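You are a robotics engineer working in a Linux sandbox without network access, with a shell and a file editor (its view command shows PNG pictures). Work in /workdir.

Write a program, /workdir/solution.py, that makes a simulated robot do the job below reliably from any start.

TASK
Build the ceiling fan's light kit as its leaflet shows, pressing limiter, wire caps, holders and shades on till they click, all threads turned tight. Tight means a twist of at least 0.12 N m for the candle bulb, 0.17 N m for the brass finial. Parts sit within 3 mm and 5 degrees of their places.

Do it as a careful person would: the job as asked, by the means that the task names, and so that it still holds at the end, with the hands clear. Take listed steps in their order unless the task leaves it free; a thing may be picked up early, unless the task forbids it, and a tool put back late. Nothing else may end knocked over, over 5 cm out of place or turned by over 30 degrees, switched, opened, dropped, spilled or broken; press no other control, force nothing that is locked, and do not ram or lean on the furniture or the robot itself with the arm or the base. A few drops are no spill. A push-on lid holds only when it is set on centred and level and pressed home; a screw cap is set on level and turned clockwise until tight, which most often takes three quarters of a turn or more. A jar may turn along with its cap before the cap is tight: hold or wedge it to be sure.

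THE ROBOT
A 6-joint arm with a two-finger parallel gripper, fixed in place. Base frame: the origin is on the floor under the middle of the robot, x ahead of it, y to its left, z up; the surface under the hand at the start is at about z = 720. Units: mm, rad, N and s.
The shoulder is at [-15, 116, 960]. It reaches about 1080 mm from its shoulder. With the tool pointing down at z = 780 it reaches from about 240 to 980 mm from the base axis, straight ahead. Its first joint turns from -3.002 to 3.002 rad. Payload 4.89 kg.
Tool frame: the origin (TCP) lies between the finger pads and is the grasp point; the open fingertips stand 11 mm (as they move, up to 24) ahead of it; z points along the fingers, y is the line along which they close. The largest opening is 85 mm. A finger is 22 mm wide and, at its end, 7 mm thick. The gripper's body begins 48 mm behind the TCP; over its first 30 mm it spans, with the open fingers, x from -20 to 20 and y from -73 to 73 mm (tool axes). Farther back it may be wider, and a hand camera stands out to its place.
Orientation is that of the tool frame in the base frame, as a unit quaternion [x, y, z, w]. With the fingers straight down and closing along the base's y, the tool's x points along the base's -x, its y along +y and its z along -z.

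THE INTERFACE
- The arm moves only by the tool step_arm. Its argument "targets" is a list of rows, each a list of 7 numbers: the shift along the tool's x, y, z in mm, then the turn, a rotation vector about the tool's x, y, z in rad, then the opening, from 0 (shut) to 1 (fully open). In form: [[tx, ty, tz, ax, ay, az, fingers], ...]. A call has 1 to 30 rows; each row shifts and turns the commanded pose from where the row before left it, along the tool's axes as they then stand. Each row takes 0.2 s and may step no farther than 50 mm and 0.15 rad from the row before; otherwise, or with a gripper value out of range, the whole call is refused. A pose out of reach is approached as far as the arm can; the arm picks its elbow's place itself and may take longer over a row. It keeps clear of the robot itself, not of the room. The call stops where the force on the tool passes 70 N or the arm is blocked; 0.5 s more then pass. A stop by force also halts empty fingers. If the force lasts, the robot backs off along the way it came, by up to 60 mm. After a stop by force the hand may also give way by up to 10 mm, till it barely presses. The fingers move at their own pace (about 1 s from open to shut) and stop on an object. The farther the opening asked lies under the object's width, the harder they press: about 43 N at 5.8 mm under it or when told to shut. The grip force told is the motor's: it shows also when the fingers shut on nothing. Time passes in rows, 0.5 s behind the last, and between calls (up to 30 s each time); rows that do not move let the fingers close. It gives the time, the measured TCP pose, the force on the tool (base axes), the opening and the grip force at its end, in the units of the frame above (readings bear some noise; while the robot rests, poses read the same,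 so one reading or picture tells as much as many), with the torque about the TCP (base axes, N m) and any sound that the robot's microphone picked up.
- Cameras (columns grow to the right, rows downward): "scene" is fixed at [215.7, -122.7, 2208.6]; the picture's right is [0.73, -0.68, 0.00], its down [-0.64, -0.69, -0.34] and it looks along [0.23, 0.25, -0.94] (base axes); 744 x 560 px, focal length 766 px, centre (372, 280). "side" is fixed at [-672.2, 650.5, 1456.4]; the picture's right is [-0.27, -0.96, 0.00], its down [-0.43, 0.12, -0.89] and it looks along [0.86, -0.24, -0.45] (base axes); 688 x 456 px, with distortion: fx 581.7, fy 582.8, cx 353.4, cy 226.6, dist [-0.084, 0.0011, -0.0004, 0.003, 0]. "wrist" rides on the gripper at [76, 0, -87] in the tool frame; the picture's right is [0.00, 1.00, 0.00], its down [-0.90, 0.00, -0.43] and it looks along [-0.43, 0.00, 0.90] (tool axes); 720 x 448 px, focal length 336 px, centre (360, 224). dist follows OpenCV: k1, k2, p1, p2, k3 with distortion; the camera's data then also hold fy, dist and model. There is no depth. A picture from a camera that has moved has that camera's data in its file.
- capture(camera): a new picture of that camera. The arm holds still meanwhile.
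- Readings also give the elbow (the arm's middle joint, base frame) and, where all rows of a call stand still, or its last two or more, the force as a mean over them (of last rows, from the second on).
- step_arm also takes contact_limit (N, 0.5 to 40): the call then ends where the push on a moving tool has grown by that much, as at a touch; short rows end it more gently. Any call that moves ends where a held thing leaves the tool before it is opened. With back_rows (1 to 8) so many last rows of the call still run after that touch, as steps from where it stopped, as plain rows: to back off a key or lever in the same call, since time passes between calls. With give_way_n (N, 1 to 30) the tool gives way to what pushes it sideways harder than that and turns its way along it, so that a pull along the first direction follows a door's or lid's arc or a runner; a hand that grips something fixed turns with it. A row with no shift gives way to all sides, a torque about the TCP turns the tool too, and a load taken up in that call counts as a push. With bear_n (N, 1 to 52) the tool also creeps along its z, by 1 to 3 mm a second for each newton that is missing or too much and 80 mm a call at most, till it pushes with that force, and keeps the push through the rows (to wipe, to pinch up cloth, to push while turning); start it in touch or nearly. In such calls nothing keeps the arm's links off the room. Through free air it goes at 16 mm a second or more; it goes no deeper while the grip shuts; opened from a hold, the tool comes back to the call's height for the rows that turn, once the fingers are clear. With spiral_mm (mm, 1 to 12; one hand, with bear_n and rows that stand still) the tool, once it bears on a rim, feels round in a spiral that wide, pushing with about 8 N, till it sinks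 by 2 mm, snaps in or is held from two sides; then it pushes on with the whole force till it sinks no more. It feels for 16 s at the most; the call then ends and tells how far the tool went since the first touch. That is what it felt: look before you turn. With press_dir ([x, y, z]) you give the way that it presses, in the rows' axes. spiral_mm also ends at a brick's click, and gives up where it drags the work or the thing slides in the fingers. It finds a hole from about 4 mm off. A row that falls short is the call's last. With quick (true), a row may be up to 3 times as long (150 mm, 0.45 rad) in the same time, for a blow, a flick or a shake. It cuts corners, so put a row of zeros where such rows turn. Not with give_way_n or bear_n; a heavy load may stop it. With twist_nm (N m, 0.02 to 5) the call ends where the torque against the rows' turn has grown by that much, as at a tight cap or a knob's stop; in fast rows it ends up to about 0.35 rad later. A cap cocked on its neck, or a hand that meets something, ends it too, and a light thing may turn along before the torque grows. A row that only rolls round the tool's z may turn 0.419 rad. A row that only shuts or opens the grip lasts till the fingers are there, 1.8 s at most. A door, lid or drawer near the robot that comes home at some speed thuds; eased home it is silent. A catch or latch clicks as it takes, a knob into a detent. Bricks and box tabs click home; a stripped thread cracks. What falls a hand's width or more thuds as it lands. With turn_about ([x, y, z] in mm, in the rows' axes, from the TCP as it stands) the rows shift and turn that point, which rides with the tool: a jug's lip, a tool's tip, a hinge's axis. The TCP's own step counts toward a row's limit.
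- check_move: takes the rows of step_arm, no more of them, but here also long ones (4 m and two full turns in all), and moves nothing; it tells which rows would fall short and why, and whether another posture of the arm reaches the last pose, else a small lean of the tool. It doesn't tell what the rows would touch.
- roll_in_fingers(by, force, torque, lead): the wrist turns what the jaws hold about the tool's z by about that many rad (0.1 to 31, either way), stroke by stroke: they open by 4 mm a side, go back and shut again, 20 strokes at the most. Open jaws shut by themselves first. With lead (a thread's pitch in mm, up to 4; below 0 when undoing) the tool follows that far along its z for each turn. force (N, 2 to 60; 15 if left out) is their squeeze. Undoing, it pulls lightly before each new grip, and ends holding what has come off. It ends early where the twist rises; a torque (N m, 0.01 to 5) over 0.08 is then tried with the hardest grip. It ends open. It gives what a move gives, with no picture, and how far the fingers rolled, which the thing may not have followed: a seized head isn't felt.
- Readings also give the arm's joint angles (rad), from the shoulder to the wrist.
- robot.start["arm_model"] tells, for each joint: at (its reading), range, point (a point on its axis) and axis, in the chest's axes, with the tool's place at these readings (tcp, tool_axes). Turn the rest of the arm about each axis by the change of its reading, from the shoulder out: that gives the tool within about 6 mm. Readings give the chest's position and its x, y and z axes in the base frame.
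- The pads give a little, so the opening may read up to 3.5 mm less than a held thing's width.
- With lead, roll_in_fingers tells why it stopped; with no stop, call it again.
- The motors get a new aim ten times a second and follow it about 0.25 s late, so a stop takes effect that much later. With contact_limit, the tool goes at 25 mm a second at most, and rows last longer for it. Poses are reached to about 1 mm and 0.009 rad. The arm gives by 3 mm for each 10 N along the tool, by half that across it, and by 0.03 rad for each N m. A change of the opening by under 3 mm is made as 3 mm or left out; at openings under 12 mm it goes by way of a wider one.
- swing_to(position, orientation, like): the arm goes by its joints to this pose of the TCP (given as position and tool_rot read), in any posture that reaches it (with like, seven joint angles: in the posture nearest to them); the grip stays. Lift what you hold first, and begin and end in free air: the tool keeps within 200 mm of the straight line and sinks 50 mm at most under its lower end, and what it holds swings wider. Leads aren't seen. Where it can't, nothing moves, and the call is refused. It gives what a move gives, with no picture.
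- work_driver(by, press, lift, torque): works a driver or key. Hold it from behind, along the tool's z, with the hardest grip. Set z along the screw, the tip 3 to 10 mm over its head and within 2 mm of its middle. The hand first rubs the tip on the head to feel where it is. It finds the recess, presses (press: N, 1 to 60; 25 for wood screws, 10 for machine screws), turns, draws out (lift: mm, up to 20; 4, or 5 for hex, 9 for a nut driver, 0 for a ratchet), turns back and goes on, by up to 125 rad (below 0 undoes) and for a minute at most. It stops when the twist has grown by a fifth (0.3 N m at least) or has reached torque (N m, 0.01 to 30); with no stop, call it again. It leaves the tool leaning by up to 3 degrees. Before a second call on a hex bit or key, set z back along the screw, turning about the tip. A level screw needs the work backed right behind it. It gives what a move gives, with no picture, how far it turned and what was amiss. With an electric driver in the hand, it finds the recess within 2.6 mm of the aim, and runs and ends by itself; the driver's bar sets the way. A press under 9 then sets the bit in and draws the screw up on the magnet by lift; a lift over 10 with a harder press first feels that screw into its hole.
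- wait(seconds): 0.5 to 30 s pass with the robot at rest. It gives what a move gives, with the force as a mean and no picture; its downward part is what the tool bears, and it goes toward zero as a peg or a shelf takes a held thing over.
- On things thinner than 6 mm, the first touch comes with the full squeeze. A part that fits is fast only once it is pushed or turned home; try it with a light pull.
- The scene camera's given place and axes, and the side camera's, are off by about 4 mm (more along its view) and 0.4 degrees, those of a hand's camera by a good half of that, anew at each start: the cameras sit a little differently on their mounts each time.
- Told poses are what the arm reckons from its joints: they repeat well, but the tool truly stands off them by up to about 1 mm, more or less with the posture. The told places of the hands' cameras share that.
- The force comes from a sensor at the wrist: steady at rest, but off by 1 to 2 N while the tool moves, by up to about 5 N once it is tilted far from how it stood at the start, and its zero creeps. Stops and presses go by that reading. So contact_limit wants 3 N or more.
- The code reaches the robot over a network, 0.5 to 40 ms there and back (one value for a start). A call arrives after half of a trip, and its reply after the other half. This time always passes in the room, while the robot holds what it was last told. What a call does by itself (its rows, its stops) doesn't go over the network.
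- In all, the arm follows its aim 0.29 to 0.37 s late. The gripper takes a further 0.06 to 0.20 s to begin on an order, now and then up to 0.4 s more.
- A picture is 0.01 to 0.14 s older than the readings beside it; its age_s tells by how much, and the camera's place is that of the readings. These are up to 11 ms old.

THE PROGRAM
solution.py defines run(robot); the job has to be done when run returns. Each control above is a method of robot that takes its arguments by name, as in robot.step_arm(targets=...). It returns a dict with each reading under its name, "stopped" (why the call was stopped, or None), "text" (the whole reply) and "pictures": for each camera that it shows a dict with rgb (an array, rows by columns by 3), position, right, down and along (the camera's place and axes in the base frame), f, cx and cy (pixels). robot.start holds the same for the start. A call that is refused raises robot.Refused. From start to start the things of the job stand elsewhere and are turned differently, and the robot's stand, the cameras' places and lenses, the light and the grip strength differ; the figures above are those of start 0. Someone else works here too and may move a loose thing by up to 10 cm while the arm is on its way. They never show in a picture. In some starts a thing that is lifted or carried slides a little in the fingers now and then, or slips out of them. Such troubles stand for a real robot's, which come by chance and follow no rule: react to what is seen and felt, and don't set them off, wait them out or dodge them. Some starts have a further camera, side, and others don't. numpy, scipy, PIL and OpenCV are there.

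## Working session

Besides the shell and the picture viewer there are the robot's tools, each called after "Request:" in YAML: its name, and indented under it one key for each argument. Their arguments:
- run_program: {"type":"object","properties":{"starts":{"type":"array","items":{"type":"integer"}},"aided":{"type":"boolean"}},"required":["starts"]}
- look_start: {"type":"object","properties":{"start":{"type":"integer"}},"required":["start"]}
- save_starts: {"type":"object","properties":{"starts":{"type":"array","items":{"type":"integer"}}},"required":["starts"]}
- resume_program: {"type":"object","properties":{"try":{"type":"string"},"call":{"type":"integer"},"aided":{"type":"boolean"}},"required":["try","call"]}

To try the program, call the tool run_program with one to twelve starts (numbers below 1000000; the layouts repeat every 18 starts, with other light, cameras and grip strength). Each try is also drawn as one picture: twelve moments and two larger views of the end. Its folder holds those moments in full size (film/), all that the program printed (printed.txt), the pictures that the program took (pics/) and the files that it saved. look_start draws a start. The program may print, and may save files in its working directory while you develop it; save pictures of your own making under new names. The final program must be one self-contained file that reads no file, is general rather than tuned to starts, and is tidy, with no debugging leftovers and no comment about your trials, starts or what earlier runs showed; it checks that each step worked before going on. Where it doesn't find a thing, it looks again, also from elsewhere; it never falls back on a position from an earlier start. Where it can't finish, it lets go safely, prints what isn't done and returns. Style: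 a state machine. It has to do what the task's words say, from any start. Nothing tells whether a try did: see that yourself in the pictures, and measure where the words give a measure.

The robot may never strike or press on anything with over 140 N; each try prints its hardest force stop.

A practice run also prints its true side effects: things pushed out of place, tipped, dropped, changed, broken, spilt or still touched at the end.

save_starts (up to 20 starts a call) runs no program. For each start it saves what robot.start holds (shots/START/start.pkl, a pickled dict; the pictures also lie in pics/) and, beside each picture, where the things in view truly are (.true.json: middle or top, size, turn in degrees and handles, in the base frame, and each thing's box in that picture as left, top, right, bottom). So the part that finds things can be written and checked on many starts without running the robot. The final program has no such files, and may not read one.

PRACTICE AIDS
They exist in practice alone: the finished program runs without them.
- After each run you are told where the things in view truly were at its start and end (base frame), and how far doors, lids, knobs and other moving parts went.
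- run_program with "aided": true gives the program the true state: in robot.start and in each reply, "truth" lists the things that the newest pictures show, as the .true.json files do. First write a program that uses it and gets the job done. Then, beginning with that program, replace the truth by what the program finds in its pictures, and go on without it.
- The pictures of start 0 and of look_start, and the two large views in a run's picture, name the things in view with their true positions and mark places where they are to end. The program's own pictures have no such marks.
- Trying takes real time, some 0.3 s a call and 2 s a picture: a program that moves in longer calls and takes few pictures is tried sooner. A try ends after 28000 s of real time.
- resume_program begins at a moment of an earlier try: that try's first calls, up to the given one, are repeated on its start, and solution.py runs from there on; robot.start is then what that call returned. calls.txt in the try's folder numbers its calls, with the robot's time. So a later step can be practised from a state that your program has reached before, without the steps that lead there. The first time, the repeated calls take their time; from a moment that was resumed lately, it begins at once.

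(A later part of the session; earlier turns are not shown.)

```bash
cd /workdir && cat src/25_kit.py src/30_vision.py
```

```text
# --------------------------------------------------------------------------------------------- the kit

def turned(profile, *creases):
    return [Piece(Lathe(profile, creases))]


def lying(tilt, middle, height):
    """The pose of a part on its side, whose axis passes over the origin at this height."""
    rotation = spin(EY * tilt * DEG)
    return frame(UP * height - rotation[:, 2] * middle, rotation)


SOCKETS = [np.array([x, y, 0.0]) for x, y in ((79.2, 79.2), (-79.2, 79.2), (-79.2, -79.2), (79.2, -79.2))]
POSTS = [np.array([-20.0, y, 0.0]) for y in (-19, 19)]
RACK_HOLES = [EX * x for x in (-81, -27, 27, 81)]


def fitter_model():
    base = Lathe([(0, 0), (78, 0), (78, 9), (70, 24), (55, 37), (38, 45), (38, 66), (0, 66)])
    pieces = [Piece(base, traced=False)]
    pieces += turned([(0, 70.5), (49.4, 70.5), (49.4, 73.5), (0, 73.5)], 2)
    pieces += turned([(0, 73.5), (4, 73.5), (4, 141.5), (3, 142.5), (0, 142.5)])
    for corner, opposite in (((13, -15), (15.1, 15)), ((34.9, -15), (37, 15)),
                             ((15.1, -15), (34.9, -12.9)), ((15.1, 12.9), (34.9, 15))):
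        pieces.append(Piece(Box((*corner, 73.5), (*opposite, 79.3))))
    post = turned([(0, 73.5), (5.9, 73.5), (5.9, 75.3), (2.2, 75.3), (2.2, 86.5), (0, 86.5)], 2)
    socket = turned([(0, 62.5), (19, 62.5), (19, 65.5), (10.86, 65.5), (10.86, 95.7), (9.6, 97.7), (7.65, 97.7),
                     (7.65, 82), (0, 82)], 2, 3, 6)
    for place in POSTS:
        pieces += placed(post, frame(place))
    for place in SOCKETS:
        pieces += placed(socket, frame(place))
        course = [unit(place) * r + UP * z for r, z in ((38, 56), (62, 56), (88, 34), (108, 38), (112, 62))]
        pieces += [beam(a, b, 12, 11, np.cross(UP, place)) for a, b in zip(course, course[1:])]
    return pieces


def rack_model():
    hole = turned([(6.6, 20), (6.6, 19.9), (6.7, 19.9), (6.7, 20), (6.6, 20)], 0)
    return [Piece(Box((-105, -24, 0), (105, 24, 20)))] + [placed(hole, frame(place))[0] for place in RACK_HOLES]


def leaflet_model():
    return [Piece(Box((-210, -1, 0), (210, 1, 297)), frame((0, -92, 3), spin(-EX * 32 * DEG))),
            untraced((-210, -95, 0), (210, 95, 3)), untraced((-170, 25, 0), (170, 45, 170))]


@dataclass
class Grip:
    """How a part is taken: its width, the place on its axis, and the least height of the pads over the table. A part
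    on its side goes straight to its seat at one of the leans; to be shifted, it is taken by one of the holds
    (width, place, angle between the pads and its axis)."""
    width: float
    place: float
    floor: float
    leans: tuple = ()
    holds: tuple = ()


@dataclass
class Mount:
    """Where a part goes on the fitter, and its heights there: as it enters, as it comes to rest, and when home. It is
    brought to somewhat over its entry, and may bind somewhat over its rest."""
    places: list
    entry: float
    rest: float
    home: float
    over: float = 8.0
    binds: float = 3.5

    @property
    def clear(self):
        """How far over its rest the part is clear of the fitter."""
        return self.entry + self.over - self.rest


@dataclass
class Snap:
    """A part that is pressed on: the opening and the height on the part at which the fingertips press, whether it
    can be pressed while it is held, and how far the fingertips keep off its middle, away from the hub."""
    opening: float
    top: float
    held: bool
    aside: float = 0.0


@dataclass
class Thread:
    """A part that is screwed on, with the height on the part down to which the fingers take it."""
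    pitch: float
    torque: float
    tips: float


@dataclass(eq=False)
class Kind:
    """A kind of thing. It is sought by its colour and its outline over one level, turned in so many steps; each find
    is then tried in all its rests and so many ways round."""
    name: str
    pieces: list
    colour: str
    level: float
    steps: int = 1
    ways: int = 1
    rests: tuple = (np.eye(4),)
    grip: Grip = None
    mount: Mount = None
    fixing: object = None

    def __post_init__(self):
        box = np.concatenate([corners(piece) for piece in self.pieces])
        self.middle = (box.min(0) + box.max(0)) / 2
        self.outline = skin(self.pieces, np.ptp(box, axis=0).max() / 8)
        self.count = len(self.mount.places) if self.mount else 1
        self.round = len(self.pieces) == 1 and isinstance(self.pieces[0].shape, Lathe)


LEAFLET = Kind("leaflet", leaflet_model(), "pale", 2, steps=72, ways=2)
FITTER = Kind("fitter", fitter_model(), "pale", 64, steps=60, ways=4)
RACK = Kind("rack", rack_model(), "wood", 15, steps=48)
LIMITER = Kind(
    "limiter", [Piece(Box((-9, -12, 1.2), (9, 12, 20))), untraced((-7.8, -10.8, 0), (7.8, 10.8, 1.2))], "blue", 10, ways=7,
    grip=Grip(24, 15, 9), mount=Mount([EX * 25], 79.3, 75, 73.5, binds=2.1), fixing=Snap(0, 20, True, aside=3.5))
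CAP = Kind(
    "wire cap", turned([(0, 11), (3.8, 11), (3.8, 0), (7.5, 0), (6, 22), (0, 22)], 2, 3, 4),
    "orange", 7, ways=10, rests=(lying(96.3, 11, 6.9), np.eye(4)),
    grip=Grip(14, 16.5, 1.5, (52, 44, 36), ((14.5, 11, 0), (22.3, 11, 90), (14, 18, 0), (14.8, 3, 0))),
    mount=Mount(POSTS, 86.5, 77, 75.3), fixing=Snap(0, 22, False, aside=1.5))
COVER = Kind(
    "cover", turned([(47, 0), (41, 32), (12, 44), (12, 54), (4.67, 54), (4.67, 43), (39, 30), (44.5, 0), (47, 0)],
                    0, 1, 3, 4), "pale", 28,
    grip=Grip(24, 49, 44.8), mount=Mount([np.zeros(3)], 99.5, 73.5, 73.5, over=47))
FINIAL = Kind(
    "finial", turned([(0, 15), (5.2, 15), (5.2, 0), (8.2, 0), (12.05, 2.83), (12.05, 18.07), (5.8, 21.54), (8.1, 28.15),
                      (2.93, 34.5), (0, 34.5)], 2, 4, 5, 7, 8),
    "brass", 12, ways=10, rests=(lying(90, 14, 12), np.eye(4)),
    grip=Grip(24, 15, 2.5, (52, 44, 35, 26), ((24, 13, 0), (34.5, 17.2, 90), (24, 20, 0), (24, 5, 0))),
    mount=Mount([np.zeros(3)], 142.5, 135.5, 127.5), fixing=Thread(1.25, 0.17, 4.5))
HOLDER = Kind(
    "holder", turned([(11.57, 0), (29.5, 0), (29.05, 20), (27.3, 20), (27.3, 4), (11.57, 4), (11.57, 0)], 1, 2, 3, 5),
    "pale", 16,
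    grip=Grip(58.5, 13, 6), mount=Mount(SOCKETS, 97.7, 67, 65.5, binds=18), fixing=Snap(49, 20, True))
BULB = Kind(
    "bulb", turned([(0, -2.5), (5.3, 0), (5.3, 18.95), (7.19, 18.95), (16.12, 34.87), (17.51, 46.38), (16.51, 58.37),
                    (11.94, 74.59), (5.95, 87.46), (2, 92.4), (0, 92.4)]),
    "pale", 17, steps=24, ways=2, rests=(lying(94.9, 46.4, 17.1),),
    grip=Grip(34.5, 46.4, 2.5, (44, 52, 35, 26), ((34.5, 46.4, 0), (10.6, 6, 0))),
    mount=Mount(SOCKETS, 99, 90.3, 82.8), fixing=Thread(2.5, 0.12, 35.7))
SHADE = Kind(
    "shade", turned([(20.7, 0), (24.6, 0), (24.6, 12), (26, 19), (36, 36.6), (39, 48), (47, 89), (54, 96), (49.85, 96),
                     (43, 89), (35, 48), (32, 37.5), (22, 19.5), (20.7, 12), (20.7, 0)], 0, 1, 7, 8), "pale", 92,
    grip=Grip(6, 70, 0), mount=Mount(SOCKETS, 85.5, 71, 69.5, over=95), fixing=Snap(85, 94.7, False))

SEARCH_ORDER = (LEAFLET, FITTER, SHADE, RACK, COVER, HOLDER, BULB, FINIAL, CAP, LIMITER)
BUILD_ORDER = (LIMITER, CAP, COVER, FINIAL, HOLDER, BULB, SHADE)
IN_RACK = frame(UP * 5.5)


# -------------------------------------------------------------------------------------------- the hand

def finger_model(opening):
    """The fingers and the palm in the tool frame."""
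    tip, half = tip_ahead(opening), opening / 2
    knuckle = (0, 55 + opening * 0.1, -63 - opening * 0.28)
    finger = [untraced((-11.5, half + 0.3, tip - 39), (11.5, half + 8, tip + 0.5)),
              untraced((-9, half + 6, tip - 40), (9, half + 14, tip - 5)),
              beam((0, half + 6, tip - 30), (0, half + 22, tip - 56), 22, 30),
              beam((0, half + 6, tip - 37), (0, 13, -78), 17, 40),
              beam((0, half + 25, tip - 48), knuckle, 18, 30)]
    return finger + placed(finger, yawed(np.pi)) + [untraced((-21, -35, -80), (21, 35, -47))]


HAND_BODY = [untraced((62, -13, -112), (92, 13, -82)), beam((35, 0, -122), (68, 0, -105), 26, 12),
             untraced((-54, -22, -117), (-30, 22, -81)), untraced((-32, -45, -100), (32, 45, -78)),
             *turned([(0, -160), (38, -160), (38, -95), (0, -95)])]


@functools.lru_cache(maxsize=None)
def hand_skin(opening):
    """Points all over the hand, and the margin that each keeps from other things."""
    points = np.concatenate([skin(finger_model(opening), 9), skin(HAND_BODY, 15)])
    return points, 0.5 + 0.05 * norm(points - UP * tip_ahead(opening))


# ---------------------------------------------------------------------------------------------- vision

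def camera_pose(picture):
    return frame(picture["position"], axes(picture["along"], np.array(picture["right"], float)))


class Calibration:
    """How the wrist camera sits on the tool: as the robot tells it, and the correction found in the pictures."""

    def __init__(self):
        self.told_mounts = []
        self.correction = np.eye(4)
        self.zoom = 1.0
        self.table_tint = np.zeros(2, np.float32)

    def note(self, tool, picture):
        self.told_mounts.append(inverse(tool) @ camera_pose(picture))

    @property
    def told_mount(self):
        mean = np.mean(self.told_mounts, 0)
        return frame(mean[:3, 3], axes(mean[:3, 2], mean[:3, 0]))

    @property
    def mount(self):
        return self.told_mount @ self.correction


class View:
    """A picture with the place it was taken from, and the pieces of the hand that are in its way."""

    def __init__(self, picture, calibration=None, opening=None):
        self.rgb = np.ascontiguousarray(picture["rgb"])
        self.focal, self.centre = picture["f"], np.array([picture["cx"], picture["cy"]]) - 0.5
        if np.any(picture.get("dist", 0)):
            lens = np.array([[self.focal, 0, self.centre[0]], [0, picture["fy"], self.centre[1]], [0, 0, 1]])
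            plain = np.array([[self.focal, 0, self.centre[0]], [0, self.focal, self.centre[1]], [0, 0, 1]])
            self.rgb = cv2.undistort(self.rgb, lens, np.array(picture["dist"], float), None, plain)
        self.size = np.array(self.rgb.shape[1::-1])
        self.told, self.calibration = camera_pose(picture), calibration or Calibration()
        self.hand = [] if opening is None else placed(finger_model(opening), self.tool)
        self.smooth = cv2.GaussianBlur(self.rgb.astype(np.float32), (0, 0), 0.7)
        level = cv2.blur(self.smooth.mean(2), (5, 5))[..., None] + 25
        self.slopes = [cv2.Scharr(self.smooth, -1, dx, 1 - dx, scale=1 / 32) / level for dx in (1, 0)]

    @property
    def pose(self):
        return self.told @ self.calibration.correction

    @property
    def eye(self):
        return self.pose[:3, 3]

    @property
    def f(self):
        return self.focal * self.calibration.zoom

    @property
    def tool(self):
        return self.told @ inverse(self.calibration.told_mount)

    def project(self, points):
        local = apply(inverse(self.pose), points)
        return self.centre + self.f * local[..., :2] / np.maximum(local[..., 2:], 1)

    def rays(self, pixels):
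        flat = (np.asarray(pixels, float) - self.centre) / self.f
        return np.concatenate([flat, np.ones_like(flat[..., :1])], -1) @ self.pose[:3, :3].T

    def on_level(self, pixels, z):
        rays = self.rays(pixels)
        return self.eye + rays * (z - self.eye[2]) / np.minimum(rays[..., 2:], -1e-3)

    def shows(self, points, screens=()):
        """Whether each point lies in the picture and in front of the hand and of these pieces."""
        pixels, rays = self.project(points), points - self.eye
        seen = ((pixels > 3) & (pixels < self.size - 4)).all(1)
        if seen.any():
            shares = first_hits(self.hand + list(screens), self.eye, rays[seen])
            seen[seen] = (1 - shares) * norm(rays[seen]) < 3
        return seen

    def sample(self, image, pixels):
        pixels = np.asarray(pixels, np.float32)
        return cv2.remap(image, pixels[..., 0], pixels[..., 1], cv2.INTER_LINEAR, borderMode=cv2.BORDER_REPLICATE)


class Trace:
    """The edges of a model that one view shows, as points and tangents in the model's frame."""

    def __init__(self, view, pieces, pose, screens=(), spacing=3.5):
        self.view = view
        points, tangents = [], []
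        for piece in pieces:
            if piece.traced:
                eye = apply(inverse(pose @ piece.pose), view.eye)
                on_piece, along = piece.shape.edges(eye, spacing * norm(eye - piece.shape.centre) / view.f)
                points.append(apply(piece.pose, on_piece))
                tangents.append(along @ piece.pose[:3, :3].T)
        points, tangents = np.concatenate(points), np.concatenate(tangents)
        seen = view.shows(apply(pose, points), placed(pieces, pose) + list(screens))
        self.points, self.tangents = points[seen], tangents[seen]

    def __len__(self):
        return len(self.points)

    def drawn(self, pose):
        """The pixels of the points and the normals of the edges there."""
        pixels = self.view.project(apply(pose, self.points))
        along = unit(self.view.project(apply(pose, self.points + 0.1 * self.tangents)) - pixels)
        return pixels, along[:, ::-1] * (-1, 1)

    def strengths(self, pixels, normals):
        """How clearly the picture has an edge with this normal, for some pixels to each point."""
        dx, dy = (self.view.sample(slope, pixels) for slope in self.view.slopes)
        nx, ny = normals[:, None, None, 0], normals[:, None, None, 1]
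        return norm(dx * nx + dy * ny) - 1.2 * norm(dy * nx - dx * ny)

    def match(self, pose, reach):
        """For each point: the offset along its normal to the likeliest edge, and the trust in that edge (0 to 1)."""
        pixels, normals = self.drawn(pose)
        steps = np.arange(-reach - 0.5, reach + 0.6, 0.5)
        across = pixels[:, None] + steps[:, None] * normals[:, None]
        aside = normals[:, None, ::-1] * (1, -1)
        profile = sum(self.strengths(across + k * aside, normals) for k in (-1, 0, 1)) / 3
        before, here, after = profile[:, :-2], profile[:, 1:-1], profile[:, 2:]
        trust = np.where((here >= before) & (here > after) & (here > 0), here ** 2 / (here ** 2 + 0.025 ** 2), 0)
        offsets = steps[1:-1] + 0.25 * (before - after) / np.minimum(before - 2 * here + after, -1e-6)
        best = np.arange(len(pixels)), (trust / (1 + (offsets / (0.6 * reach)) ** 2)).argmax(1)
        return np.clip(offsets[best], -reach, reach), trust[best]

    def gradients(self, pose):
        """The points in the base frame, and how their offsets along the normals change as they move."""
        points, camera = apply(pose, self.points), self.view.pose
        local, normals = apply(inverse(camera), points), self.drawn(pose)[1]
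        slope = np.column_stack([normals, -(normals * local[:, :2]).sum(1) / local[:, 2]]) * self.view.f / local[:, 2:]
        return points, slope @ camera[:3, :3].T

    def support(self, pose):
        """How many of the points lie on an edge of the picture."""
        offsets, trust = self.match(pose, 2.0)
        return (trust * np.exp(-(offsets / 0.9) ** 2)).sum()


def robust_weights(offsets, trust, reach):
    return trust / (1 + (offsets / (0.25 * reach)) ** 2)


@dataclass(eq=False)
class Fit:
    """A measured pose, the share of its edge points that the pictures bear out, and how many points there were."""
    pose: np.ndarray
    score: float
    count: int


def fit_pose(views, pieces, pose, spread, screens=(), reaches=(6, 4, 2.5, 1.5), along=np.eye(3)):
    """Moves a model onto the edges in the views. The spread says how far the given pose may be off, in shifts
    and turns along the given axes."""
    basis = np.kron(np.eye(2), along)
    stiffness, guess, traces = basis @ np.diag(1 / np.square(spread)) @ basis.T, pose, []
    for stage, reach in enumerate(reaches):
        if stage in (0, len(reaches) - 2):
            traces = [trace for trace in (Trace(view, pieces, pose, screens) for view in views) if len(trace) > 3]
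        if not traces:
            return Fit(pose, 0.0, 0)
        offsets, trust = np.concatenate([trace.match(pose, reach) for trace in traces], 1)
        points, slopes = np.concatenate([trace.gradients(pose) for trace in traces], 1)
        rows = np.hstack([slopes, np.cross(points - pose[:3, 3], slopes)])
        pull, change = stiffness @ difference(pose, guess), np.zeros(6)
        for repeat in range(4):
            weights = robust_weights(offsets - rows @ change, trust, reach * (2 if repeat == 0 else 1))
            change = np.linalg.solve(rows.T * weights @ rows + stiffness, rows.T * weights @ offsets + pull)
        pose = nudged(pose, change)
    count = sum(map(len, traces))
    return Fit(pose, sum(trace.support(pose) for trace in traces) / count, count)


def calibrate(views, pieces, pose):
    """Finds the pose of a model together with the correction of the camera, from views all round it."""
    calibration = views[0].calibration
    stiffness = np.diag(1 / np.square([20, 20, 20, 0.003, 0.003, 0.2] + [5, 5, 8, 0.01, 0.01, 0.01] + [0.004]))
    for reach in (9, 7, 5, 4, 3, 2, 2, 1.5, 1.5):
        rows, matches = [], []
        for trace in filter(len, (Trace(view, pieces, pose) for view in views)):
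            points, slopes = trace.gradients(pose)
            camera, (pixels, normals) = trace.view.pose, trace.drawn(pose)
            rows.append(np.column_stack([
                slopes, np.cross(points - pose[:3, 3], slopes),
                -slopes @ camera[:3, :3], -np.cross(points - camera[:3, 3], slopes) @ camera[:3, :3],
                (normals * (pixels - trace.view.centre)).sum(1)]))
            matches.append(trace.match(pose, reach))
        rows, (offsets, trust) = np.concatenate(rows), np.concatenate(matches, 1)
        level = np.concatenate([np.zeros(3), np.cross(pose[:3, 2], UP)])
        pull = stiffness @ np.concatenate([level, difference(calibration.correction, np.eye(4)), [1 - calibration.zoom]])
        change = np.zeros(13)
        for repeat in range(4):
            weights = 0.1 * robust_weights(offsets - rows @ change, trust, reach * (2 if repeat == 0 else 1))
            change = np.linalg.solve(rows.T * weights @ rows + stiffness, rows.T * weights @ offsets + pull)
        pose = nudged(pose, change[:6])
        calibration.correction = calibration.correction @ frame(change[6:9], spin(change[9:12]))
        calibration.zoom *= 1 + change[12]
    return pose
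```

```bash
cd /workdir && cat src/35_search.py src/40_world.py
```

```text
# ---------------------------------------------------------------------------------------------- search

TABLE_HEIGHT = 720.0
TINTS = (("table", 0, 0), ("pale", 0.19, 0.04), ("wood", 0.41, -0.17), ("orange", 0.7, -0.55), ("brass", 0.36, -0.7),
         ("blue", -0.15, 0.5))


def chroma(rgb):
    """Red and blue against green, on a scale that does not depend on the brightness."""
    logs = np.log(rgb + 6)
    return logs[..., ::2] - logs[..., 1:2]


class Table:
    """The green table top. Its frame lies in the middle, with x along its length and y towards the back."""

    def __init__(self, view):
        red, blue = np.moveaxis(chroma(cv2.GaussianBlur(view.smooth, (0, 0), 1.3)), 2, 0)
        green = -red - blue / 2
        green = np.clip((green - np.percentile(green, 10)) * 250, 0, 255).astype(np.uint8)
        top = cv2.threshold(green, 0, 1, cv2.THRESH_OTSU)[1] > 0
        patches = ndimage.label(ndimage.binary_opening(top & (blue < np.median(blue[top]) + 0.12), np.ones((5, 5))))[0]
        sizes = np.bincount(patches[patches > 0])
        pixels = np.argwhere(sizes[patches] > 0.15 * sizes.max())[:, ::-1]
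        centre, size, angle = cv2.minAreaRect(view.on_level(pixels, TABLE_HEIGHT)[:, :2].astype(np.float32))
        back = heading((angle + 90 * (size[0] > size[1])) * DEG)
        self.pose = frame((*centre, TABLE_HEIGHT), axes(UP, np.cross(back * np.sign(back[:2] @ centre), UP)))
        self.half = np.sort(size)[::-1] / 2

    @property
    def height(self):
        return self.pose[2, 3]

    def inset(self, points):
        """How far inside the outline the points lie."""
        return (self.half - np.abs(apply(inverse(self.pose), points)[..., :2])).min(-1)

    def level(self, place):
        """The place, put flat on the table."""
        return yawed(bearing(place[:3, 0]), (*place[:2, 3], self.height))

    def tint(self, views):
        """The colour of the top as these views show it."""
        points = self.grid(20).reshape(-1, 3)
        colours = [view.sample(view.smooth, view.project(points)[None])[0][view.shows(points)] for view in views]
        return np.median(chroma(np.concatenate(colours)), 0)

    def grid(self, cell, level=0.0):
        x, y = np.meshgrid(*(np.arange(-half, half, cell) for half in self.half))
        return apply(self.pose, np.stack([x, y, np.full_like(x, level)], -1))


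class Patches:
    """The colours of a view on a coarse grid, without those that the hand and the known things account for."""

    CELL = 2

    def __init__(self, view, table):
        self.view = view
        self.pixels = np.stack(np.meshgrid(*(np.arange(0, size, self.CELL) for size in view.size)), -1)
        self.rays = view.rays(self.pixels)
        tints = chroma(view.smooth[::self.CELL, ::self.CELL]) - view.calibration.table_tint
        self.colours = norm(tints[..., None, :] - np.array([tint[1:] for tint in TINTS], np.float32)).argmin(-1)
        self.open = ~ndimage.binary_dilation(self.covered(view.hand), iterations=2)
        self.open &= (table.inset(view.on_level(self.pixels, table.height + 10)) > 0) \
            | (table.inset(view.on_level(self.pixels, table.height + 100)) > 50)
        self.free = self.open.copy()

    def coloured(self, name):
        return self.colours == [tint[0] for tint in TINTS].index(name)

    def covered(self, pieces):
        cover = np.zeros(self.colours.shape, bool)
        for piece in pieces:
            cells = self.view.project(corners(piece))[:, ::-1] / self.CELL
            low, high = np.clip([cells.min(0), cells.max(0) + 1], 0, cover.shape).astype(int)
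            window = slice(low[0], high[0]), slice(low[1], high[1])
            hits = first_hits([piece], self.view.eye, self.rays[window].reshape(-1, 3))
            cover[window] |= np.isfinite(hits).reshape(high - low)
        return cover

    def account_for(self, pieces):
        self.free &= ~ndimage.binary_dilation(self.covered(pieces), iterations=2)

    def share(self, colour, pieces, screens):
        """How much of what should show of these pieces has this colour."""
        cells = self.covered(pieces) & self.open
        if cells.any():
            rays = self.rays[cells]
            cells[cells] = first_hits(pieces, self.view.eye, rays) < first_hits(screens, self.view.eye, rays)
        return (self.coloured(colour) & cells).sum() / max(cells.sum(), 1)

    def strange(self, colour):
        """Whether a patch of this colour is left that nothing accounts for."""
        return ndimage.binary_erosion(self.coloured(colour) & self.free, np.ones((3, 3))).sum() > 4

    def votes(self, colour, points):
        """Whether each point is seen in this colour, and whether the table is seen through it."""
        cells = (self.view.project(points) / self.CELL).astype(np.float32)
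        images = self.coloured(colour) & self.free, self.coloured("table") & self.free
        return [cv2.remap(image.astype(np.float32), cells, None, cv2.INTER_LINEAR) for image in images]


def template(pieces, level, cell):
    """Weighs the outline from above, of all that is over this level, against a band round it."""
    reach = int(norm(skin(pieces, 40)[:, :2]).max() / cell) + 6
    x, y = np.meshgrid(*[np.arange(-3 * reach, 3 * reach + 1) * cell / 3] * 2)
    rays = np.column_stack([x.ravel(), y.ravel(), np.full(x.size, -5000.0)])
    inside = ndimage.binary_fill_holes((first_hits(pieces, UP * (level + 5000), rays) < 1).reshape(x.shape))[::3, ::3]
    band = ndimage.binary_dilation(inside, iterations=4) & ~inside
    return (inside / inside.sum() - 0.5 * band / band.sum()).astype(np.float32)


def likely_places(kind, pieces, patches, table):
    """Poses on the table at which the colours in the views suggest a thing of this kind, the likeliest first."""
    cell = 6.0 if kind is LEAFLET else 3.0
    grid = table.grid(cell, kind.level)
    seen, through = np.sum([patch.votes(kind.colour, grid) for patch in patches], 0)
    evidence = (seen - 2 * through) / (seen + 2 * through + 0.05)
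    if ndimage.uniform_filter(evidence, 3).max() < 0.4:
        return []
    shape = template(placed(pieces, kind.rests[0]), kind.level, cell)
    angles, middle = np.arange(kind.steps) * 360 / kind.steps, (len(shape) // 2,) * 2
    shapes = [cv2.warpAffine(shape, cv2.getRotationMatrix2D(middle, -angle, 1), shape.shape) for angle in angles]
    scores = np.array([cv2.filter2D(evidence, -1, shape, borderType=cv2.BORDER_CONSTANT) for shape in shapes])
    best, turns = scores.max(0), angles[scores.argmax(0)] * DEG
    peaks = map(tuple, np.argwhere((best == ndimage.maximum_filter(best, 7)) & (best > 0.55)))
    return [frame(grid[peak] - UP * kind.level, table.pose[:3, :3] @ spin(UP * turns[peak]))
            for peak in sorted(peaks, key=lambda peak: -best[peak])]


# ----------------------------------------------------------------------------------------------- world

ON_TABLE = (8, 8, 0.7, 0.008, 0.008, 0.3)
LEAST_SCORE, SURE_SCORE, LEAST_SHARE = 0.34, 0.55, 0.6


@dataclass(eq=False)
class Thing:
    """A thing in one of its rests at a place on the table. The places of parts mounted on it are in its frame."""
    kind: Kind
    place: np.ndarray
    rest: np.ndarray = field(default_factory=frame)
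    parts: list = field(default_factory=list)
    seen_from: float = np.inf
    lost: bool = False

    @property
    def pose(self):
        return self.place @ self.rest

    @property
    def model(self):
        return placed(self.kind.pieces, self.rest) + [piece for part in self.parts for piece in part.pieces]

    @property
    def pieces(self):
        return placed(self.model, self.place)

    @property
    def middle(self):
        return apply(self.pose, self.kind.middle)

    @property
    def upright(self):
        return self.rest[2, 2] > 0.9

    def without(self, *parts):
        return Thing(self.kind, self.place, self.rest, [part for part in self.parts if part not in parts])

    def variants(self):
        """The thing at this place in all its rests and ways round."""
        ways = [(turn, rest) for rest in self.kind.rests
                for turn in all_round(1 if self.kind.round and abs(rest[2, 2]) > 0.9 else self.kind.ways)]
        return [Thing(self.kind, self.place @ yawed(turn), rest, self.parts) for turn, rest in ways]

    def exposure(self, view, screens):
        """The share of it that is neither hidden nor out of the picture."""
        return view.shows(apply(self.pose, self.kind.outline), screens).mean()

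    def remoteness(self, view):
        """Grows with the error that a measurement from this view may have."""
        ray = view.eye - self.middle
        return ray @ ray / max(ray[2], 1)


class World:
    """What is known of the table and the things on it."""

    def __init__(self, table):
        self.table = table
        self.things = []
        self.held = None

    def all(self, kind):
        return [thing for thing in self.things if thing.kind is kind]

    @property
    def fitter(self):
        return self.all(FITTER)[0]

    def screens(self, *without):
        return [piece for thing in self.things if not thing.lost and thing not in without for piece in thing.pieces]

    def missing(self, kind):
        """How many of this kind are nowhere known."""
        known = [thing for thing in self.things if not thing.lost] + [part for thing in self.things for part in thing.parts]
        return kind.count - sum(thing.kind is kind for thing in known + [self.held] * bool(self.held))

    def measure(self, guesses, patches, screens, thorough=False):
        """The best of these guesses at a thing, fitted to the views, or None if they bear none out."""
        def fitted(guess, shift=0.0):
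            place = shifted(self.table.level(guess.place), shift)
            return fit_pose(views, guess.model, place, ON_TABLE, screens), guess

        views = [patch.view for patch in patches]
        tries = [fitted(guess) for guess in guesses]
        if thorough and max(fit.score for fit, _ in tries) < SURE_SCORE:
            tries += [fitted(guesses[0], 4 * heading(turn)) for turn in all_round(6)]
        fit, guess = max(tries, key=lambda pair: pair[0].score + 0.03 * (pair is tries[0]))
        found = Thing(guess.kind, fit.pose, guess.rest, guess.parts, min(map(guess.remoteness, views)))
        if fit.score > LEAST_SCORE and fit.count > 12:
            share = np.mean([patch.share(found.kind.colour, found.pieces, screens) for patch in patches])
            if share > (LEAST_SHARE if fit.score < SURE_SCORE else LEAST_SHARE / 2):
                return found
        return None

    def guesses(self, kind, patches):
        """Groups of guesses at things of this kind, the likeliest first."""
        parts = [part for thing in self.all(kind) for part in thing.parts]
        places = likely_places(kind, Thing(kind, frame(), parts=parts).model, patches, self.table)
        groups = [Thing(kind, place, parts=parts).variants() for place in places[:max(self.missing(kind), 0) + 2]]
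        if kind is BULB:
            groups += [[Thing(kind, rack.place @ frame(hole), IN_RACK)] for rack in self.all(RACK) for hole in RACK_HOLES]
        return groups

    def search(self, kinds, patches, settled=(), most_views=3):
        """Looks for things in what the known ones do not account for. A find takes the place of a lost thing, or of
        one that was near by and is not among the settled ones."""
        settled = list(settled)
        for patch in patches:
            patch.free = patch.open.copy()
            patch.account_for(self.screens())
        for kind in kinds:
            if not any(patch.strange(kind.colour) for patch in patches):
                continue
            for group in self.guesses(kind, patches):
                screens = self.screens()
                merit = {patch: group[0].exposure(patch.view, screens) ** 2 / group[0].remoteness(patch.view)
                         for patch in patches}
                best = sorted(patches, key=merit.get, reverse=True)[:most_views]
                best = [patch for patch in best if merit[patch] > 0.4 * merit[best[0]]]
                found = best and group[0].exposure(best[0].view, screens) > 0.55 and self.measure(group, best, screens)
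                if found and self.adopt(found, settled):
                    for patch in patches:
                        patch.account_for(found.pieces)

    def adopt(self, found, settled):
        def away(thing):
            return norm(thing.middle - found.middle)

        others = [thing for thing in self.all(found.kind) if not thing.lost]
        around = self.screens(*self.all(RACK)) if found.rest is IN_RACK else self.screens()
        if any(away(thing) < 10 for thing in others) or distances(around, apply(found.pose, found.kind.outline), 0).min() < -4:
            return False
        takers = [thing for thing in self.all(found.kind) if thing.lost]
        if self.missing(found.kind) <= 0:
            takers = [thing for thing in others if thing not in settled and away(thing) < 160]
            if not takers:
                return False
        if takers:
            thing = min(takers, key=away)
            vars(thing).update(vars(found))
        else:
            thing = found
            self.things.append(thing)
        settled.append(thing)
        return True

    def review(self, view, wanted=None):
        """Checks the things that a view shows, and follows those that were moved. The wanted one is measured anew."""
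        patch, settled = Patches(view, self.table), []
        for thing in self.things:
            screens = self.screens(thing)
            if thing.lost or thing.exposure(view, screens) < (0.2 if thing is wanted else 0.7):
                continue
            if thing is not wanted and thing.remoteness(view) > 650:
                continue
            doubts = thing.variants() if thing is wanted and thing.kind.grip and thing.seen_from > 260 else []
            found = self.measure([thing] + doubts, [patch], screens, thorough=thing is wanted)
            thing.lost = not found
            if found:
                settled.append(thing)
                if thing is wanted or found.seen_from < thing.seen_from or norm(found.middle - thing.middle) > 4:
                    vars(thing).update(vars(found))
        self.search([kind for kind in SEARCH_ORDER if kind.grip or self.missing(kind)], [patch], settled)
        return patch
```

```bash
cd /workdir && cat src/50_planner.py src/60_operator.py
```

```text
# --------------------------------------------------------------------------------------------- planner

AMPLE = 6.0
PLAY = 11.0
BITE = 9.0
LEAD_IN, LIFT = 35.0, 25.0
MOVED_BY = 100.0


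@dataclass(eq=False)
class Grasp:
    """The pose of the tool in the frame of a part, and the part's width between the pads."""
    tool: np.ndarray
    width: float
    cost: float = 0.0

    @property
    def opening(self):
        return self.width + PLAY

    def load(self, kind):
        """Points all over the part, in the tool frame."""
        return apply(inverse(self.tool), kind.outline)


def pointing_down(azimuth, lean=0.0, roll=0.0):
    """The tool with its camera towards the azimuth, leaning so that the camera rises, and rolled sideways."""
    return spin(heading(azimuth) * roll) @ axes(-UP, heading(azimuth)) @ spin(EY * lean)


def rim_grasps():
    """Pinches of a shade's wall, one finger inside and one outside."""
    for azimuth, side in itertools.product(all_round(24), (-1, 1)):
        rotation = pointing_down(azimuth - side * np.pi / 2, roll=-side * 24 * DEG)
        tips = heading(azimuth) * 39 + UP * SHADE.grip.place
        yield Grasp(frame(tips - rotation[:, 2] * tip_ahead(SHADE.grip.width), rotation), SHADE.grip.width)


def grasp_at(thing, width, place, rotation, cost):
    """The grasp round this place on the part's axis, raised as far as the table asks; None if that loses the part."""
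    tips = apply(thing.rest, UP * place) + rotation[:, 2] * BITE
    lowest = tips[2] - 11 * abs(rotation[2, 0]) - ((width + PLAY) / 2 + 7) * abs(rotation[2, 1])
    rise = max(thing.kind.grip.floor - lowest, 0)
    if abs(rotation[2, 1]) > 0.01 and rise > BITE - 3.5:
        return None
    tool = frame(tips + UP * rise - rotation[:, 2] * tip_ahead(width), rotation)
    return Grasp(inverse(thing.rest) @ tool, width, cost)


def final_grasps(thing):
    """Ways to take a part at which it can go to its seat."""
    grip = thing.kind.grip
    if thing.kind is SHADE:
        return list(rim_grasps())
    if thing.upright:
        return [grasp_at(thing, grip.width, grip.place, pointing_down(azimuth), 0)
                for azimuth in all_round(24 if thing.kind.round else 2)]
    return [grasp_at(thing, grip.width, grip.place, pointing_down(np.pi, lean * DEG), rank)
            for rank, lean in enumerate(grip.leans)]


def shifting_grasps(thing):
    """Ways to take a part so as to put it down elsewhere."""
    grip, leans = thing.kind.grip, np.array([0, 14, -14, 27, -27, 39, 50]) * DEG
    if thing.kind is SHADE:
        return list(rim_grasps())
    if not thing.kind.round:
        return [grasp_at(thing, 2 * np.abs(np.cross(UP, heading(azimuth))) @ thing.kind.pieces[0].shape.half, grip.place,
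                         pointing_down(azimuth, lean), 7 * abs(lean)) for azimuth in all_round(4) for lean in leans]
    if thing.upright:
        return [grasp_at(thing, grip.width, grip.place, pointing_down(azimuth, lean), 7 * abs(lean))
                for azimuth in all_round(24) for lean in leans]
    found = []
    for rank, (width, place, angle) in enumerate(grip.holds):
        rolls = np.array([0] if angle else [0, 11, -11, 21, -21, 31, -31, 42, -42]) * DEG
        for azimuth, lean, roll in itertools.product(all_round(2) + angle * DEG, leans, rolls):
            rotation = pointing_down(azimuth, lean, roll)
            found.append(grasp_at(thing, width, place, rotation, 1.5 * rank + 7 * abs(lean) + 12 * abs(roll)))
    return [grasp for grasp in found if grasp]


class Planner:
    """Finds poses and paths at which the hand and the arm keep clear of the things as they are now known."""

    def __init__(self, world, start, *without):
        self.world, self.table, self.start = world, world.table, start
        self.joints = solve_arm([start])[0][0]
        self.pieces = [piece for thing in world.things if thing not in without for piece in thing.without(*without).pieces]
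        self.zones = [] if world.all(LEAFLET) else [(self.table.pose[:2, 3], np.inf, self.table.height + 275)]
        for thing in world.things:
            if thing.kind is not LEAFLET:
                box = np.concatenate([corners(piece) for piece in thing.pieces])
                radius = norm(box[:, :2] - thing.place[:2, 3]).max()
                self.zones.append((thing.place[:2, 3], radius + MOVED_BY, box[:, 2].max() + 15))

    def room(self, tools, opening, load=()):
        """By how much the hand, its load and the arm keep more than their margins at these poses, up to AMPLE."""
        tools = np.asarray(tools)
        _, possible, balls, radii = solve_arm(tools)
        if not possible.all():
            return -np.inf
        hand, margins = hand_skin(round(opening))
        grounded = np.concatenate([hand[:, 2] > tip_ahead(opening) - 25, np.ones(len(load)), np.zeros(len(radii))])
        margins = np.concatenate([margins, np.full(len(load), 4.0), radii + 12])
        body = np.concatenate([hand, np.reshape(load, (-1, 3))])
        points = np.concatenate([body @ tools[:, :3, :3].transpose(0, 2, 1) + tools[:, None, :3, 3], balls], 1)
        x, y, z = np.moveaxis(apply(inverse(self.table.pose), points), 2, 0)
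        bounds = np.minimum.reduce([self.table.half[0] + 30 - np.abs(x), self.table.half[1] - y, z + 50 * grounded])
        gaps = distances(self.pieces, points.reshape(-1, 3), np.minimum(bounds, margins + AMPLE).ravel())
        return (gaps.reshape(bounds.shape) - margins).min()

    def rise_needed(self, tool, load=()):
        """How far the hand and its load must rise to pass over all things, even over one moved meanwhile."""
        points = apply(tool, np.concatenate([hand_skin(FULL_OPENING)[0][::3], np.reshape(load, (-1, 3))]))
        heights = np.full(len(points), self.table.height + 50)
        for centre, radius, top in self.zones:
            heights[(norm(points[:, :2] - centre) < radius) & (heights < top)] = top
        return (heights - points[:, 2]).max()

    def hover(self, tool, load=()):
        """The pose over this one from which the hand can travel."""
        for pull in (0, 20, 45, 80):
            pose = shifted(tool, -pull * outward(tool))
            pose = shifted(pose, UP * max(self.rise_needed(pose, load) + 3, 15))
            if solve_arm([pose])[1][0]:
                break
        return pose

    def way_out(self, tool, step, load=()):
        """From the tool's pose by this step, and on up to where the hand can travel."""
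        near = shifted(tool, step)
        return between(tool, near, 12) + between(near, self.hover(near, load), 25)

    def access(self, tool, grasp, kind, clear=LIFT):
        """The room for the hand to take or leave a part here: empty it goes along its fingers, loaded straight up."""
        room = self.room([tool], grasp.opening)
        if room >= 0:
            room = min(room, self.room(self.way_out(tool, -tool[:3, 2] * LEAD_IN), grasp.opening))
        if room >= 0:
            room = min(room, self.room(self.way_out(tool, UP * clear, grasp.load(kind)), grasp.width))
        return room

    def effort(self, tools):
        """How awkward each pose is for the arm: far from its present joint angles or near to their limits."""
        joints, possible, _, _ = solve_arm(tools)
        slack = np.minimum(joints - JOINT_LOW, JOINT_HIGH - joints)
        effort = 0.4 * np.abs(joints - self.joints)[:, 3:].sum(1) + 8 * np.maximum(0.3 - slack, 0).sum(1)
        return np.where(possible, effort, np.inf)

    @staticmethod
    def ranked(costs, room_of, most=1, least_room=0.0):
        """The indices of those options that have room, the best first; room is looked at only as far as needed."""
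        merits = {}
        for index in np.argsort(costs, kind="stable"):
            if costs[index] == np.inf or sum(merit >= AMPLE - costs[index] for merit in merits.values()) >= most:
                break
            room = room_of(index)
            if room >= least_room:
                merits[index] = room - costs[index]
        return sorted(merits, key=merits.get, reverse=True)[:most]

    def pick_pose(self, thing, grasp):
        return self.table.level(thing.place) @ thing.rest @ grasp.tool

    def picks(self, thing, options, most, least_room=0.0):
        """The best of these grasps at which the thing can be taken."""
        tools = [self.pick_pose(thing, grasp) for grasp in options]
        costs = self.effort(tools) + [grasp.cost for grasp in options]
        best = self.ranked(costs, lambda k: self.access(tools[k], options[k], thing.kind), most, least_room)
        return [options[k] for k in best]

    def seating(self, kind, grasp, place):
        """The best pose, in the fitter's frame, in which a part so grasped can come to rest on its seat, or None.
        The camera is to face the hub."""
        fitter = self.world.fitter.place
        poses = [yawed(turn, place + UP * kind.mount.rest) for turn in all_round(24 if kind.round else 2)]
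        tools = np.array([fitter @ pose @ grasp.tool for pose in poses])
        costs = self.effort(tools) - 1.5 * tools[:, :3, 0] @ unit(fitter[:3, :3] @ place)
        best = self.ranked(costs, lambda k: self.access(tools[k], grasp, kind, kind.mount.clear))
        return poses[best[0]] if best else None

    def direct(self, thing, place, least_room):
        """A grasp at which the thing can go straight to its seat, or None."""
        return next((grasp for grasp in self.picks(thing, final_grasps(thing), 4, least_room)
                     if self.seating(thing.kind, grasp, place) is not None), None)

    def free_places(self, near):
        """Places on the table with room all round, within easy reach and not far from this point."""
        spots = self.table.grid(30).reshape(-1, 3)
        reach = norm(spots[:, :2] - SHOULDER[:2])
        spots = spots[(self.table.inset(spots) > 65) & (reach > 400) & (reach < 850)]
        gaps = np.min([distances(self.pieces, spots + UP * z, 110) for z in (10, 60, 100)], 0)
        merits = np.where(gaps > 50, gaps - 0.12 * norm(spots - near), -np.inf)
        for _ in range(16):
            spot = spots[merits.argmax()]
            if merits.max() > -np.inf:
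                yield spot
            merits[norm(spots - spot) < 55] = -np.inf

    def parking(self, thing, grasp, handy):
        """The thing at a place where it can be put down at this grasp, or None; if handy, at a place from which it
        can be taken to its seat."""
        def room_for(trial):
            room = self.access(trial.pose @ grasp.tool, grasp, thing.kind)
            if distances(self.pieces, apply(trial.pose, thing.kind.outline), 20).min() < 19:
                return -np.inf
            return room if room < 0 or not handy or self.picks(trial, final_grasps(trial)[:2], 1, 4) else -np.inf

        for spot in self.free_places(thing.middle):
            trials = [Thing(thing.kind, yawed(turn, spot), thing.rest) for turn in all_round(16)]
            costs = self.effort([trial.pose @ grasp.tool for trial in trials])
            best = self.ranked(costs, lambda k: room_for(trials[k]), least_room=3)
            if best:
                return trials[best[0]]
        return None

    def shifting(self, thing, handy=True):
        """A grasp at which the thing can go to a better place, or None."""
        return next((grasp for grasp in self.picks(thing, shifting_grasps(thing), 3)
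                     if self.parking(thing, grasp, handy)), None)

    def from_above(self, point, opening, closed, spare=0.0):
        """The best upright pose with the fingertips at this point once they have closed, and this much of the
        wrist's roll to spare either way."""
        tools = [frame(point + UP * tip_ahead(closed), pointing_down(azimuth)) for azimuth in all_round(24)]
        rolls = solve_arm(tools)[0][:, 5]
        facing = np.array(tools)[:, :3, 0] @ unit((point - self.world.fitter.place[:3, 3]) * (1, 1, 0))
        costs = np.where(np.abs(rolls) < JOINT_HIGH[5] - spare, self.effort(tools) - facing, np.inf)
        best = self.ranked(costs, lambda k: self.room([tools[k]] + self.way_out(tools[k], UP * LIFT), opening))
        if not best:
            raise Setback("there is no room for the hand")
        return tools[best[0]]

    def lookout(self, target, distance, angles, mount, load):
        """The first free pose from which the camera sees the target at one of these angles (tilt, azimuth)."""
        for tilt, azimuth in angles:
            ray = -UP * np.cos(tilt) - heading(azimuth) * np.sin(tilt)
            camera = frame(target - ray * distance, axes(ray, np.cross(heading(azimuth), UP)) @ spin(-EX * 12 * DEG))
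            tool = camera @ inverse(mount)
            if self.rise_needed(tool, load) < 0 and self.room([tool], FULL_OPENING, load) >= AMPLE - 0.1:
                return tool
        return None

    def path(self, goal, opening, load=()):
        """Poses from the start to the goal: evenly in the joints, and lifted over all that is in the way."""
        change = solve_arm([goal])[0][0] - self.joints
        count = int(max(np.abs(change).max() / 0.08, norm(difference(self.start, goal)[:3]) / 25)) + 2
        shares = np.arange(1, count + 1) / count
        arc = [tool_at(self.joints + change * share) for share in shares]
        bump = np.minimum(np.minimum(shares, 1 - shares) * 4, 1)
        for lift, pull in ((0, 0), (0, 60), (60, 30), (60, 120), (140, 80), (140, 200), (230, 200)):
            poses = [shifted(pose, (UP * lift - outward(pose) * pull) * share) for pose, share in zip(arc, bump)]
            rises = ndimage.maximum_filter1d([max(self.rise_needed(pose, load), 0) for pose in poses], 5)
            poses = [shifted(pose, UP * rise) for pose, rise in zip(poses, rises)]
            keys = [self.start, shifted(self.start, UP * rises[0])] + poses + [goal]
            poses = [pose for a, b in zip(keys, keys[1:]) if norm(difference(a, b)) > 1e-3 for pose in between(a, b, 35)]
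            if self.room(poses[1:] or [goal], opening, load) >= 0:
                return poses
        raise Setback("no free path was found")


def next_move(world, start, kind, place):
    """What to take next so that a part of this kind gets to this place on the fitter: the thing, the grasp, and where
    it goes ("seat", a "handy" place, or "aside" as it is in the way)."""
    parts = sorted((thing for thing in world.all(kind) if not thing.lost),
                   key=lambda thing: norm(thing.middle - world.fitter.middle))
    for goal, least_room in (("seat", 2.5), ("handy", 0), ("seat", 0)):
        for part in parts:
            planner = Planner(world, start, part)
            grasp = planner.direct(part, place, least_room) if goal == "seat" else planner.shifting(part)
            if grasp:
                return part, grasp, goal
    for part in parts:
        others = [thing for thing in world.things if thing.kind.grip and thing is not part and not thing.lost]
        others = sorted(others, key=lambda thing: norm(thing.middle - part.middle))[:4]
        for count in range(1, len(others) + 1):
            if Planner(world, start, part, *others[:count]).shifting(part):
                for other in reversed(others[:count]):
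                    grasp = Planner(world, start, other).shifting(other, handy=False)
                    if grasp:
                        return other, grasp, "aside"
    raise Setback(f"no {kind.name} can be taken")


# -------------------------------------------------------------------------------------------- operator

IN_HAND = (0.15, 0.3, 3, 0.01, 0.04, 0.03)
PINCHED = (3, 1.5, 3, 0.06, 0.08, 0.05)
ON_SEAT = (0.5, 0.5, 2, 0.03, 0.03, 0.1)
PRESS_FORCES = (24, 32, 39, 45, 50)
SEAT_SEARCH = ((0, 0), (2, 0), (-2, 0), (0, 1.8), (0, -1.8), (4, 0), (-4, 0))


class Operator:
    """Looks, moves, and handles parts; every move is checked, and raises a Setback if it did not work."""

    def __init__(self, robot):
        self.robot, self.arm, self.calibration = robot, Arm(robot), Calibration()
        self.calibration.note(self.arm.pose, robot.start["pictures"]["wrist"])
        self.world = World(Table(View(robot.start["pictures"]["scene"])))
        self.grasp = None

    def planner(self, *without):
        return Planner(self.world, self.arm.aim, *without)

    @property
    def load(self):
        return self.grasp.load(self.world.held.kind) if self.world.held else ()

    # ---- looking

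    def picture(self):
        picture = self.robot.capture(camera="wrist")["pictures"]["wrist"]
        self.calibration.note(self.arm.pose, picture)
        view = View(picture, self.calibration, self.arm.opening)
        if self.world.held:
            self.measure_grasp(view)
            view.hand += placed(self.world.held.kind.pieces, view.tool @ inverse(self.grasp.tool))
        return view

    def look(self, wanted=None):
        return self.world.review(self.picture(), wanted)

    def look_at_fitter(self):
        patch = self.look(self.world.fitter)
        if self.world.fitter.lost:
            raise Setback("the fitter is not where it was")
        return patch

    def measure_grasp(self, view):
        """Finds how the part sits between the fingers; it may have slid or swung."""
        kind, tool = self.world.held.kind, view.tool
        pieces, spread = placed(kind.pieces, inverse(self.grasp.tool)), PINCHED if kind is SHADE else IN_HAND
        down = unit(-tool[2, :3] * (1, 0, 1))
        along = tool[:3, :3] @ axes(down, np.cross(EY, down))
        pads = placed(finger_model(self.arm.opening - 2.5), tool)
        starts = [tool @ frame(down * slide, spin(EY * swing)) for slide in (0, 4, 8) for swing in (0, -0.15, 0.15)]
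        fits = [fit_pose([view], pieces, start, spread, pads, along=along) for start in starts]
        best = max(fits, key=lambda fit: fit.score + 0.05 * (fit is fits[0]))
        if best.score > LEAST_SCORE:
            self.grasp = Grasp(self.grasp.tool @ inverse(best.pose) @ tool, self.grasp.width)

    def go_to_look(self, target, distance, angles):
        """Takes the camera to where it sees the target; tells whether there is such a place."""
        tool = self.planner().lookout(target, distance, angles, self.calibration.mount, self.load)
        if tool is not None:
            self.travel(tool)
        return tool is not None

    # ---- moving

    def move(self, poses, rest=0, **options):
        """Follows the poses, and tells whether they were cut short by a touch."""
        stopped = self.arm.follow(poses, rest, **options)
        if self.world.held:
            if stopped:
                self.arm.follow([], rest=3)
            if self.arm.opening < max(self.grasp.width - 6, self.grasp.width / 3):
                self.give_up_load()
                raise Setback("the part slipped out of the fingers")
        return bool(stopped)

    def give_up_load(self):
        part, self.world.held = self.world.held, None
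        part.place, part.lost = self.world.table.level(self.arm.pose), True
        self.world.things.append(part)

    def run_through(self, poses, rest=1):
        if poses and (self.move(poses, rest) or norm(difference(self.arm.pose, poses[-1])[:3]) > 4):
            raise Setback("the arm did not get where it was sent")

    def travel(self, goal):
        if not self.world.held:
            self.arm.width = FULL_OPENING
        width = self.grasp.width if self.world.held else FULL_OPENING
        self.run_through(self.planner().path(goal, width, self.load))

    def creep(self, goal):
        """Goes straight to the goal, feeling for anything in the way."""
        if self.move(between(self.arm.aim, goal, 10, 0.05), rest=1, contact_limit=6):
            raise Setback("something is in the way of the hand")

    def feel(self, goal, step=1.5):
        """Goes slowly towards the goal until it touches. Returns how far short of it the tool stays."""
        way = unit(goal[:3, 3] - self.arm.aim[:3, 3])
        slow = shifted(goal, -way * min(10, norm(difference(self.arm.aim, goal)[:3])))
        self.move(between(self.arm.aim, slow, 3) + between(slow, goal, step), contact_limit=4)
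        return way @ (goal[:3, 3] - self.arm.pose[:3, 3])

    def leave(self, step):
        """Goes by this step, and on up to where the hand can travel."""
        poses = self.planner().way_out(self.arm.aim, step, self.load)
        if self.move(poses, rest=1):
            self.run_through(self.planner().way_out(self.arm.aim, step / 4, self.load))

    def bear_down(self, force):
        """Pushes down with this force. Returns the pose that the tool comes to."""
        down = -self.arm.pose[2, :3]
        self.move([], rest=5, bear_n=force, press_dir=[float(value) for value in down])
        self.arm.aim = shifted(self.arm.pose, -UP * force * (0.15 + 0.15 * down[2] ** 2))
        return self.arm.pose

    def ease_off(self):
        """Stays where the tool is, but without pushing."""
        self.move(between(self.arm.aim, self.arm.pose, 5))

    # ---- handling

    def take(self, part, grasp):
        """From just before the grasp: closes in, grips the part and lifts it."""
        tool = self.planner().pick_pose(part, grasp)
        self.arm.go(shifted(tool, -tool[:3, 2] * LEAD_IN))
        short = self.feel(tool, step=2.5)
        if short > 3.5:
            raise Setback(f"the fingers met something over the {part.kind.name}")
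        if self.arm.reading["stopped"]:
            self.arm.go(shifted(self.arm.aim, UP * 1.2))
        self.arm.grip(0)
        if not max(grasp.width - 4.5, grasp.width / 2) < self.arm.opening < grasp.width + 3:
            self.arm.grip(grasp.opening)
            raise Setback(f"the fingers did not close on the {part.kind.name}")
        self.grasp = Grasp(inverse(self.world.table.level(part.place) @ part.rest) @ self.arm.pose, grasp.width)
        self.world.things.remove(part)
        self.world.held = part
        self.leave(UP * LIFT)

    def lower(self, at_rest, mount):
        """Lowers the part into its seat, to this pose of the tool. Where it meets the rim, it is lifted and tried a
        little to the side. Tells whether it went in."""
        across, depth = at_rest[:3, 1], mount.entry - mount.rest
        for x, y in SEAT_SEARCH:
            goal = shifted(at_rest, np.cross(across, UP) * x + across * y)
            if x or y:
                self.run_through([shifted(self.arm.aim, UP * 4), shifted(goal, UP * (depth + 4))])
            height = self.feel(shifted(goal, -UP * 3)) - 3
            if 1.5 < height < depth + 4:
                height = self.bear_down(11)[2, 3] - at_rest[2, 3]
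                self.ease_off()
            if height < mount.binds:
                return True
            if abs(height - depth) > 4:
                break
        return False

    def release(self):
        self.world.held = None
        self.arm.grip(self.grasp.opening)
        self.leave(-self.arm.aim[:3, 2] * LEAD_IN)

    def press(self, clicks):
        """Pushes down harder and harder until there have been more than so many clicks. Tells whether there were."""
        for force in PRESS_FORCES:
            if self.arm.clicks == clicks:
                self.bear_down(force)
        self.ease_off()
        return self.arm.clicks > clicks

    def run_in(self, thread, turns):
        """Screws the part between the fingers on until it bears, and tells whether it did within so many turns."""
        left = 2 * np.pi * turns
        while left > 0.5:
            reading = self.robot.roll_in_fingers(by=min(left, 4 * np.pi), force=15, torque=0.08, lead=thread.pitch)
            self.arm.take(reading, True)
            self.arm.width = self.arm.opening
            if "twist" in (reading["stopped"] or ""):
                return True
            left -= max(abs(reading["fingers rolled"]), 1.0)
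        return False

    def tighten(self, thread):
        """Turns on in small steps until the twist is well over what is asked, and tells whether it got there. The hand
        bears down meanwhile, so that the fitter does not turn along."""
        zero, twists = self.robot.wait(seconds=0.5)["wrist_torque"][2], [0.0]
        self.arm.grip(0)
        self.bear_down(15)
        while len(twists) < 15 and min(twists[-2:]) < 1.45 * thread.torque:
            self.move([self.arm.aim @ yawed(0.03)])
            twists.append(self.arm.reading["wrist_torque"][2] - zero)
        self.ease_off()
        return sorted(twists)[-2] > 1.2 * thread.torque
```

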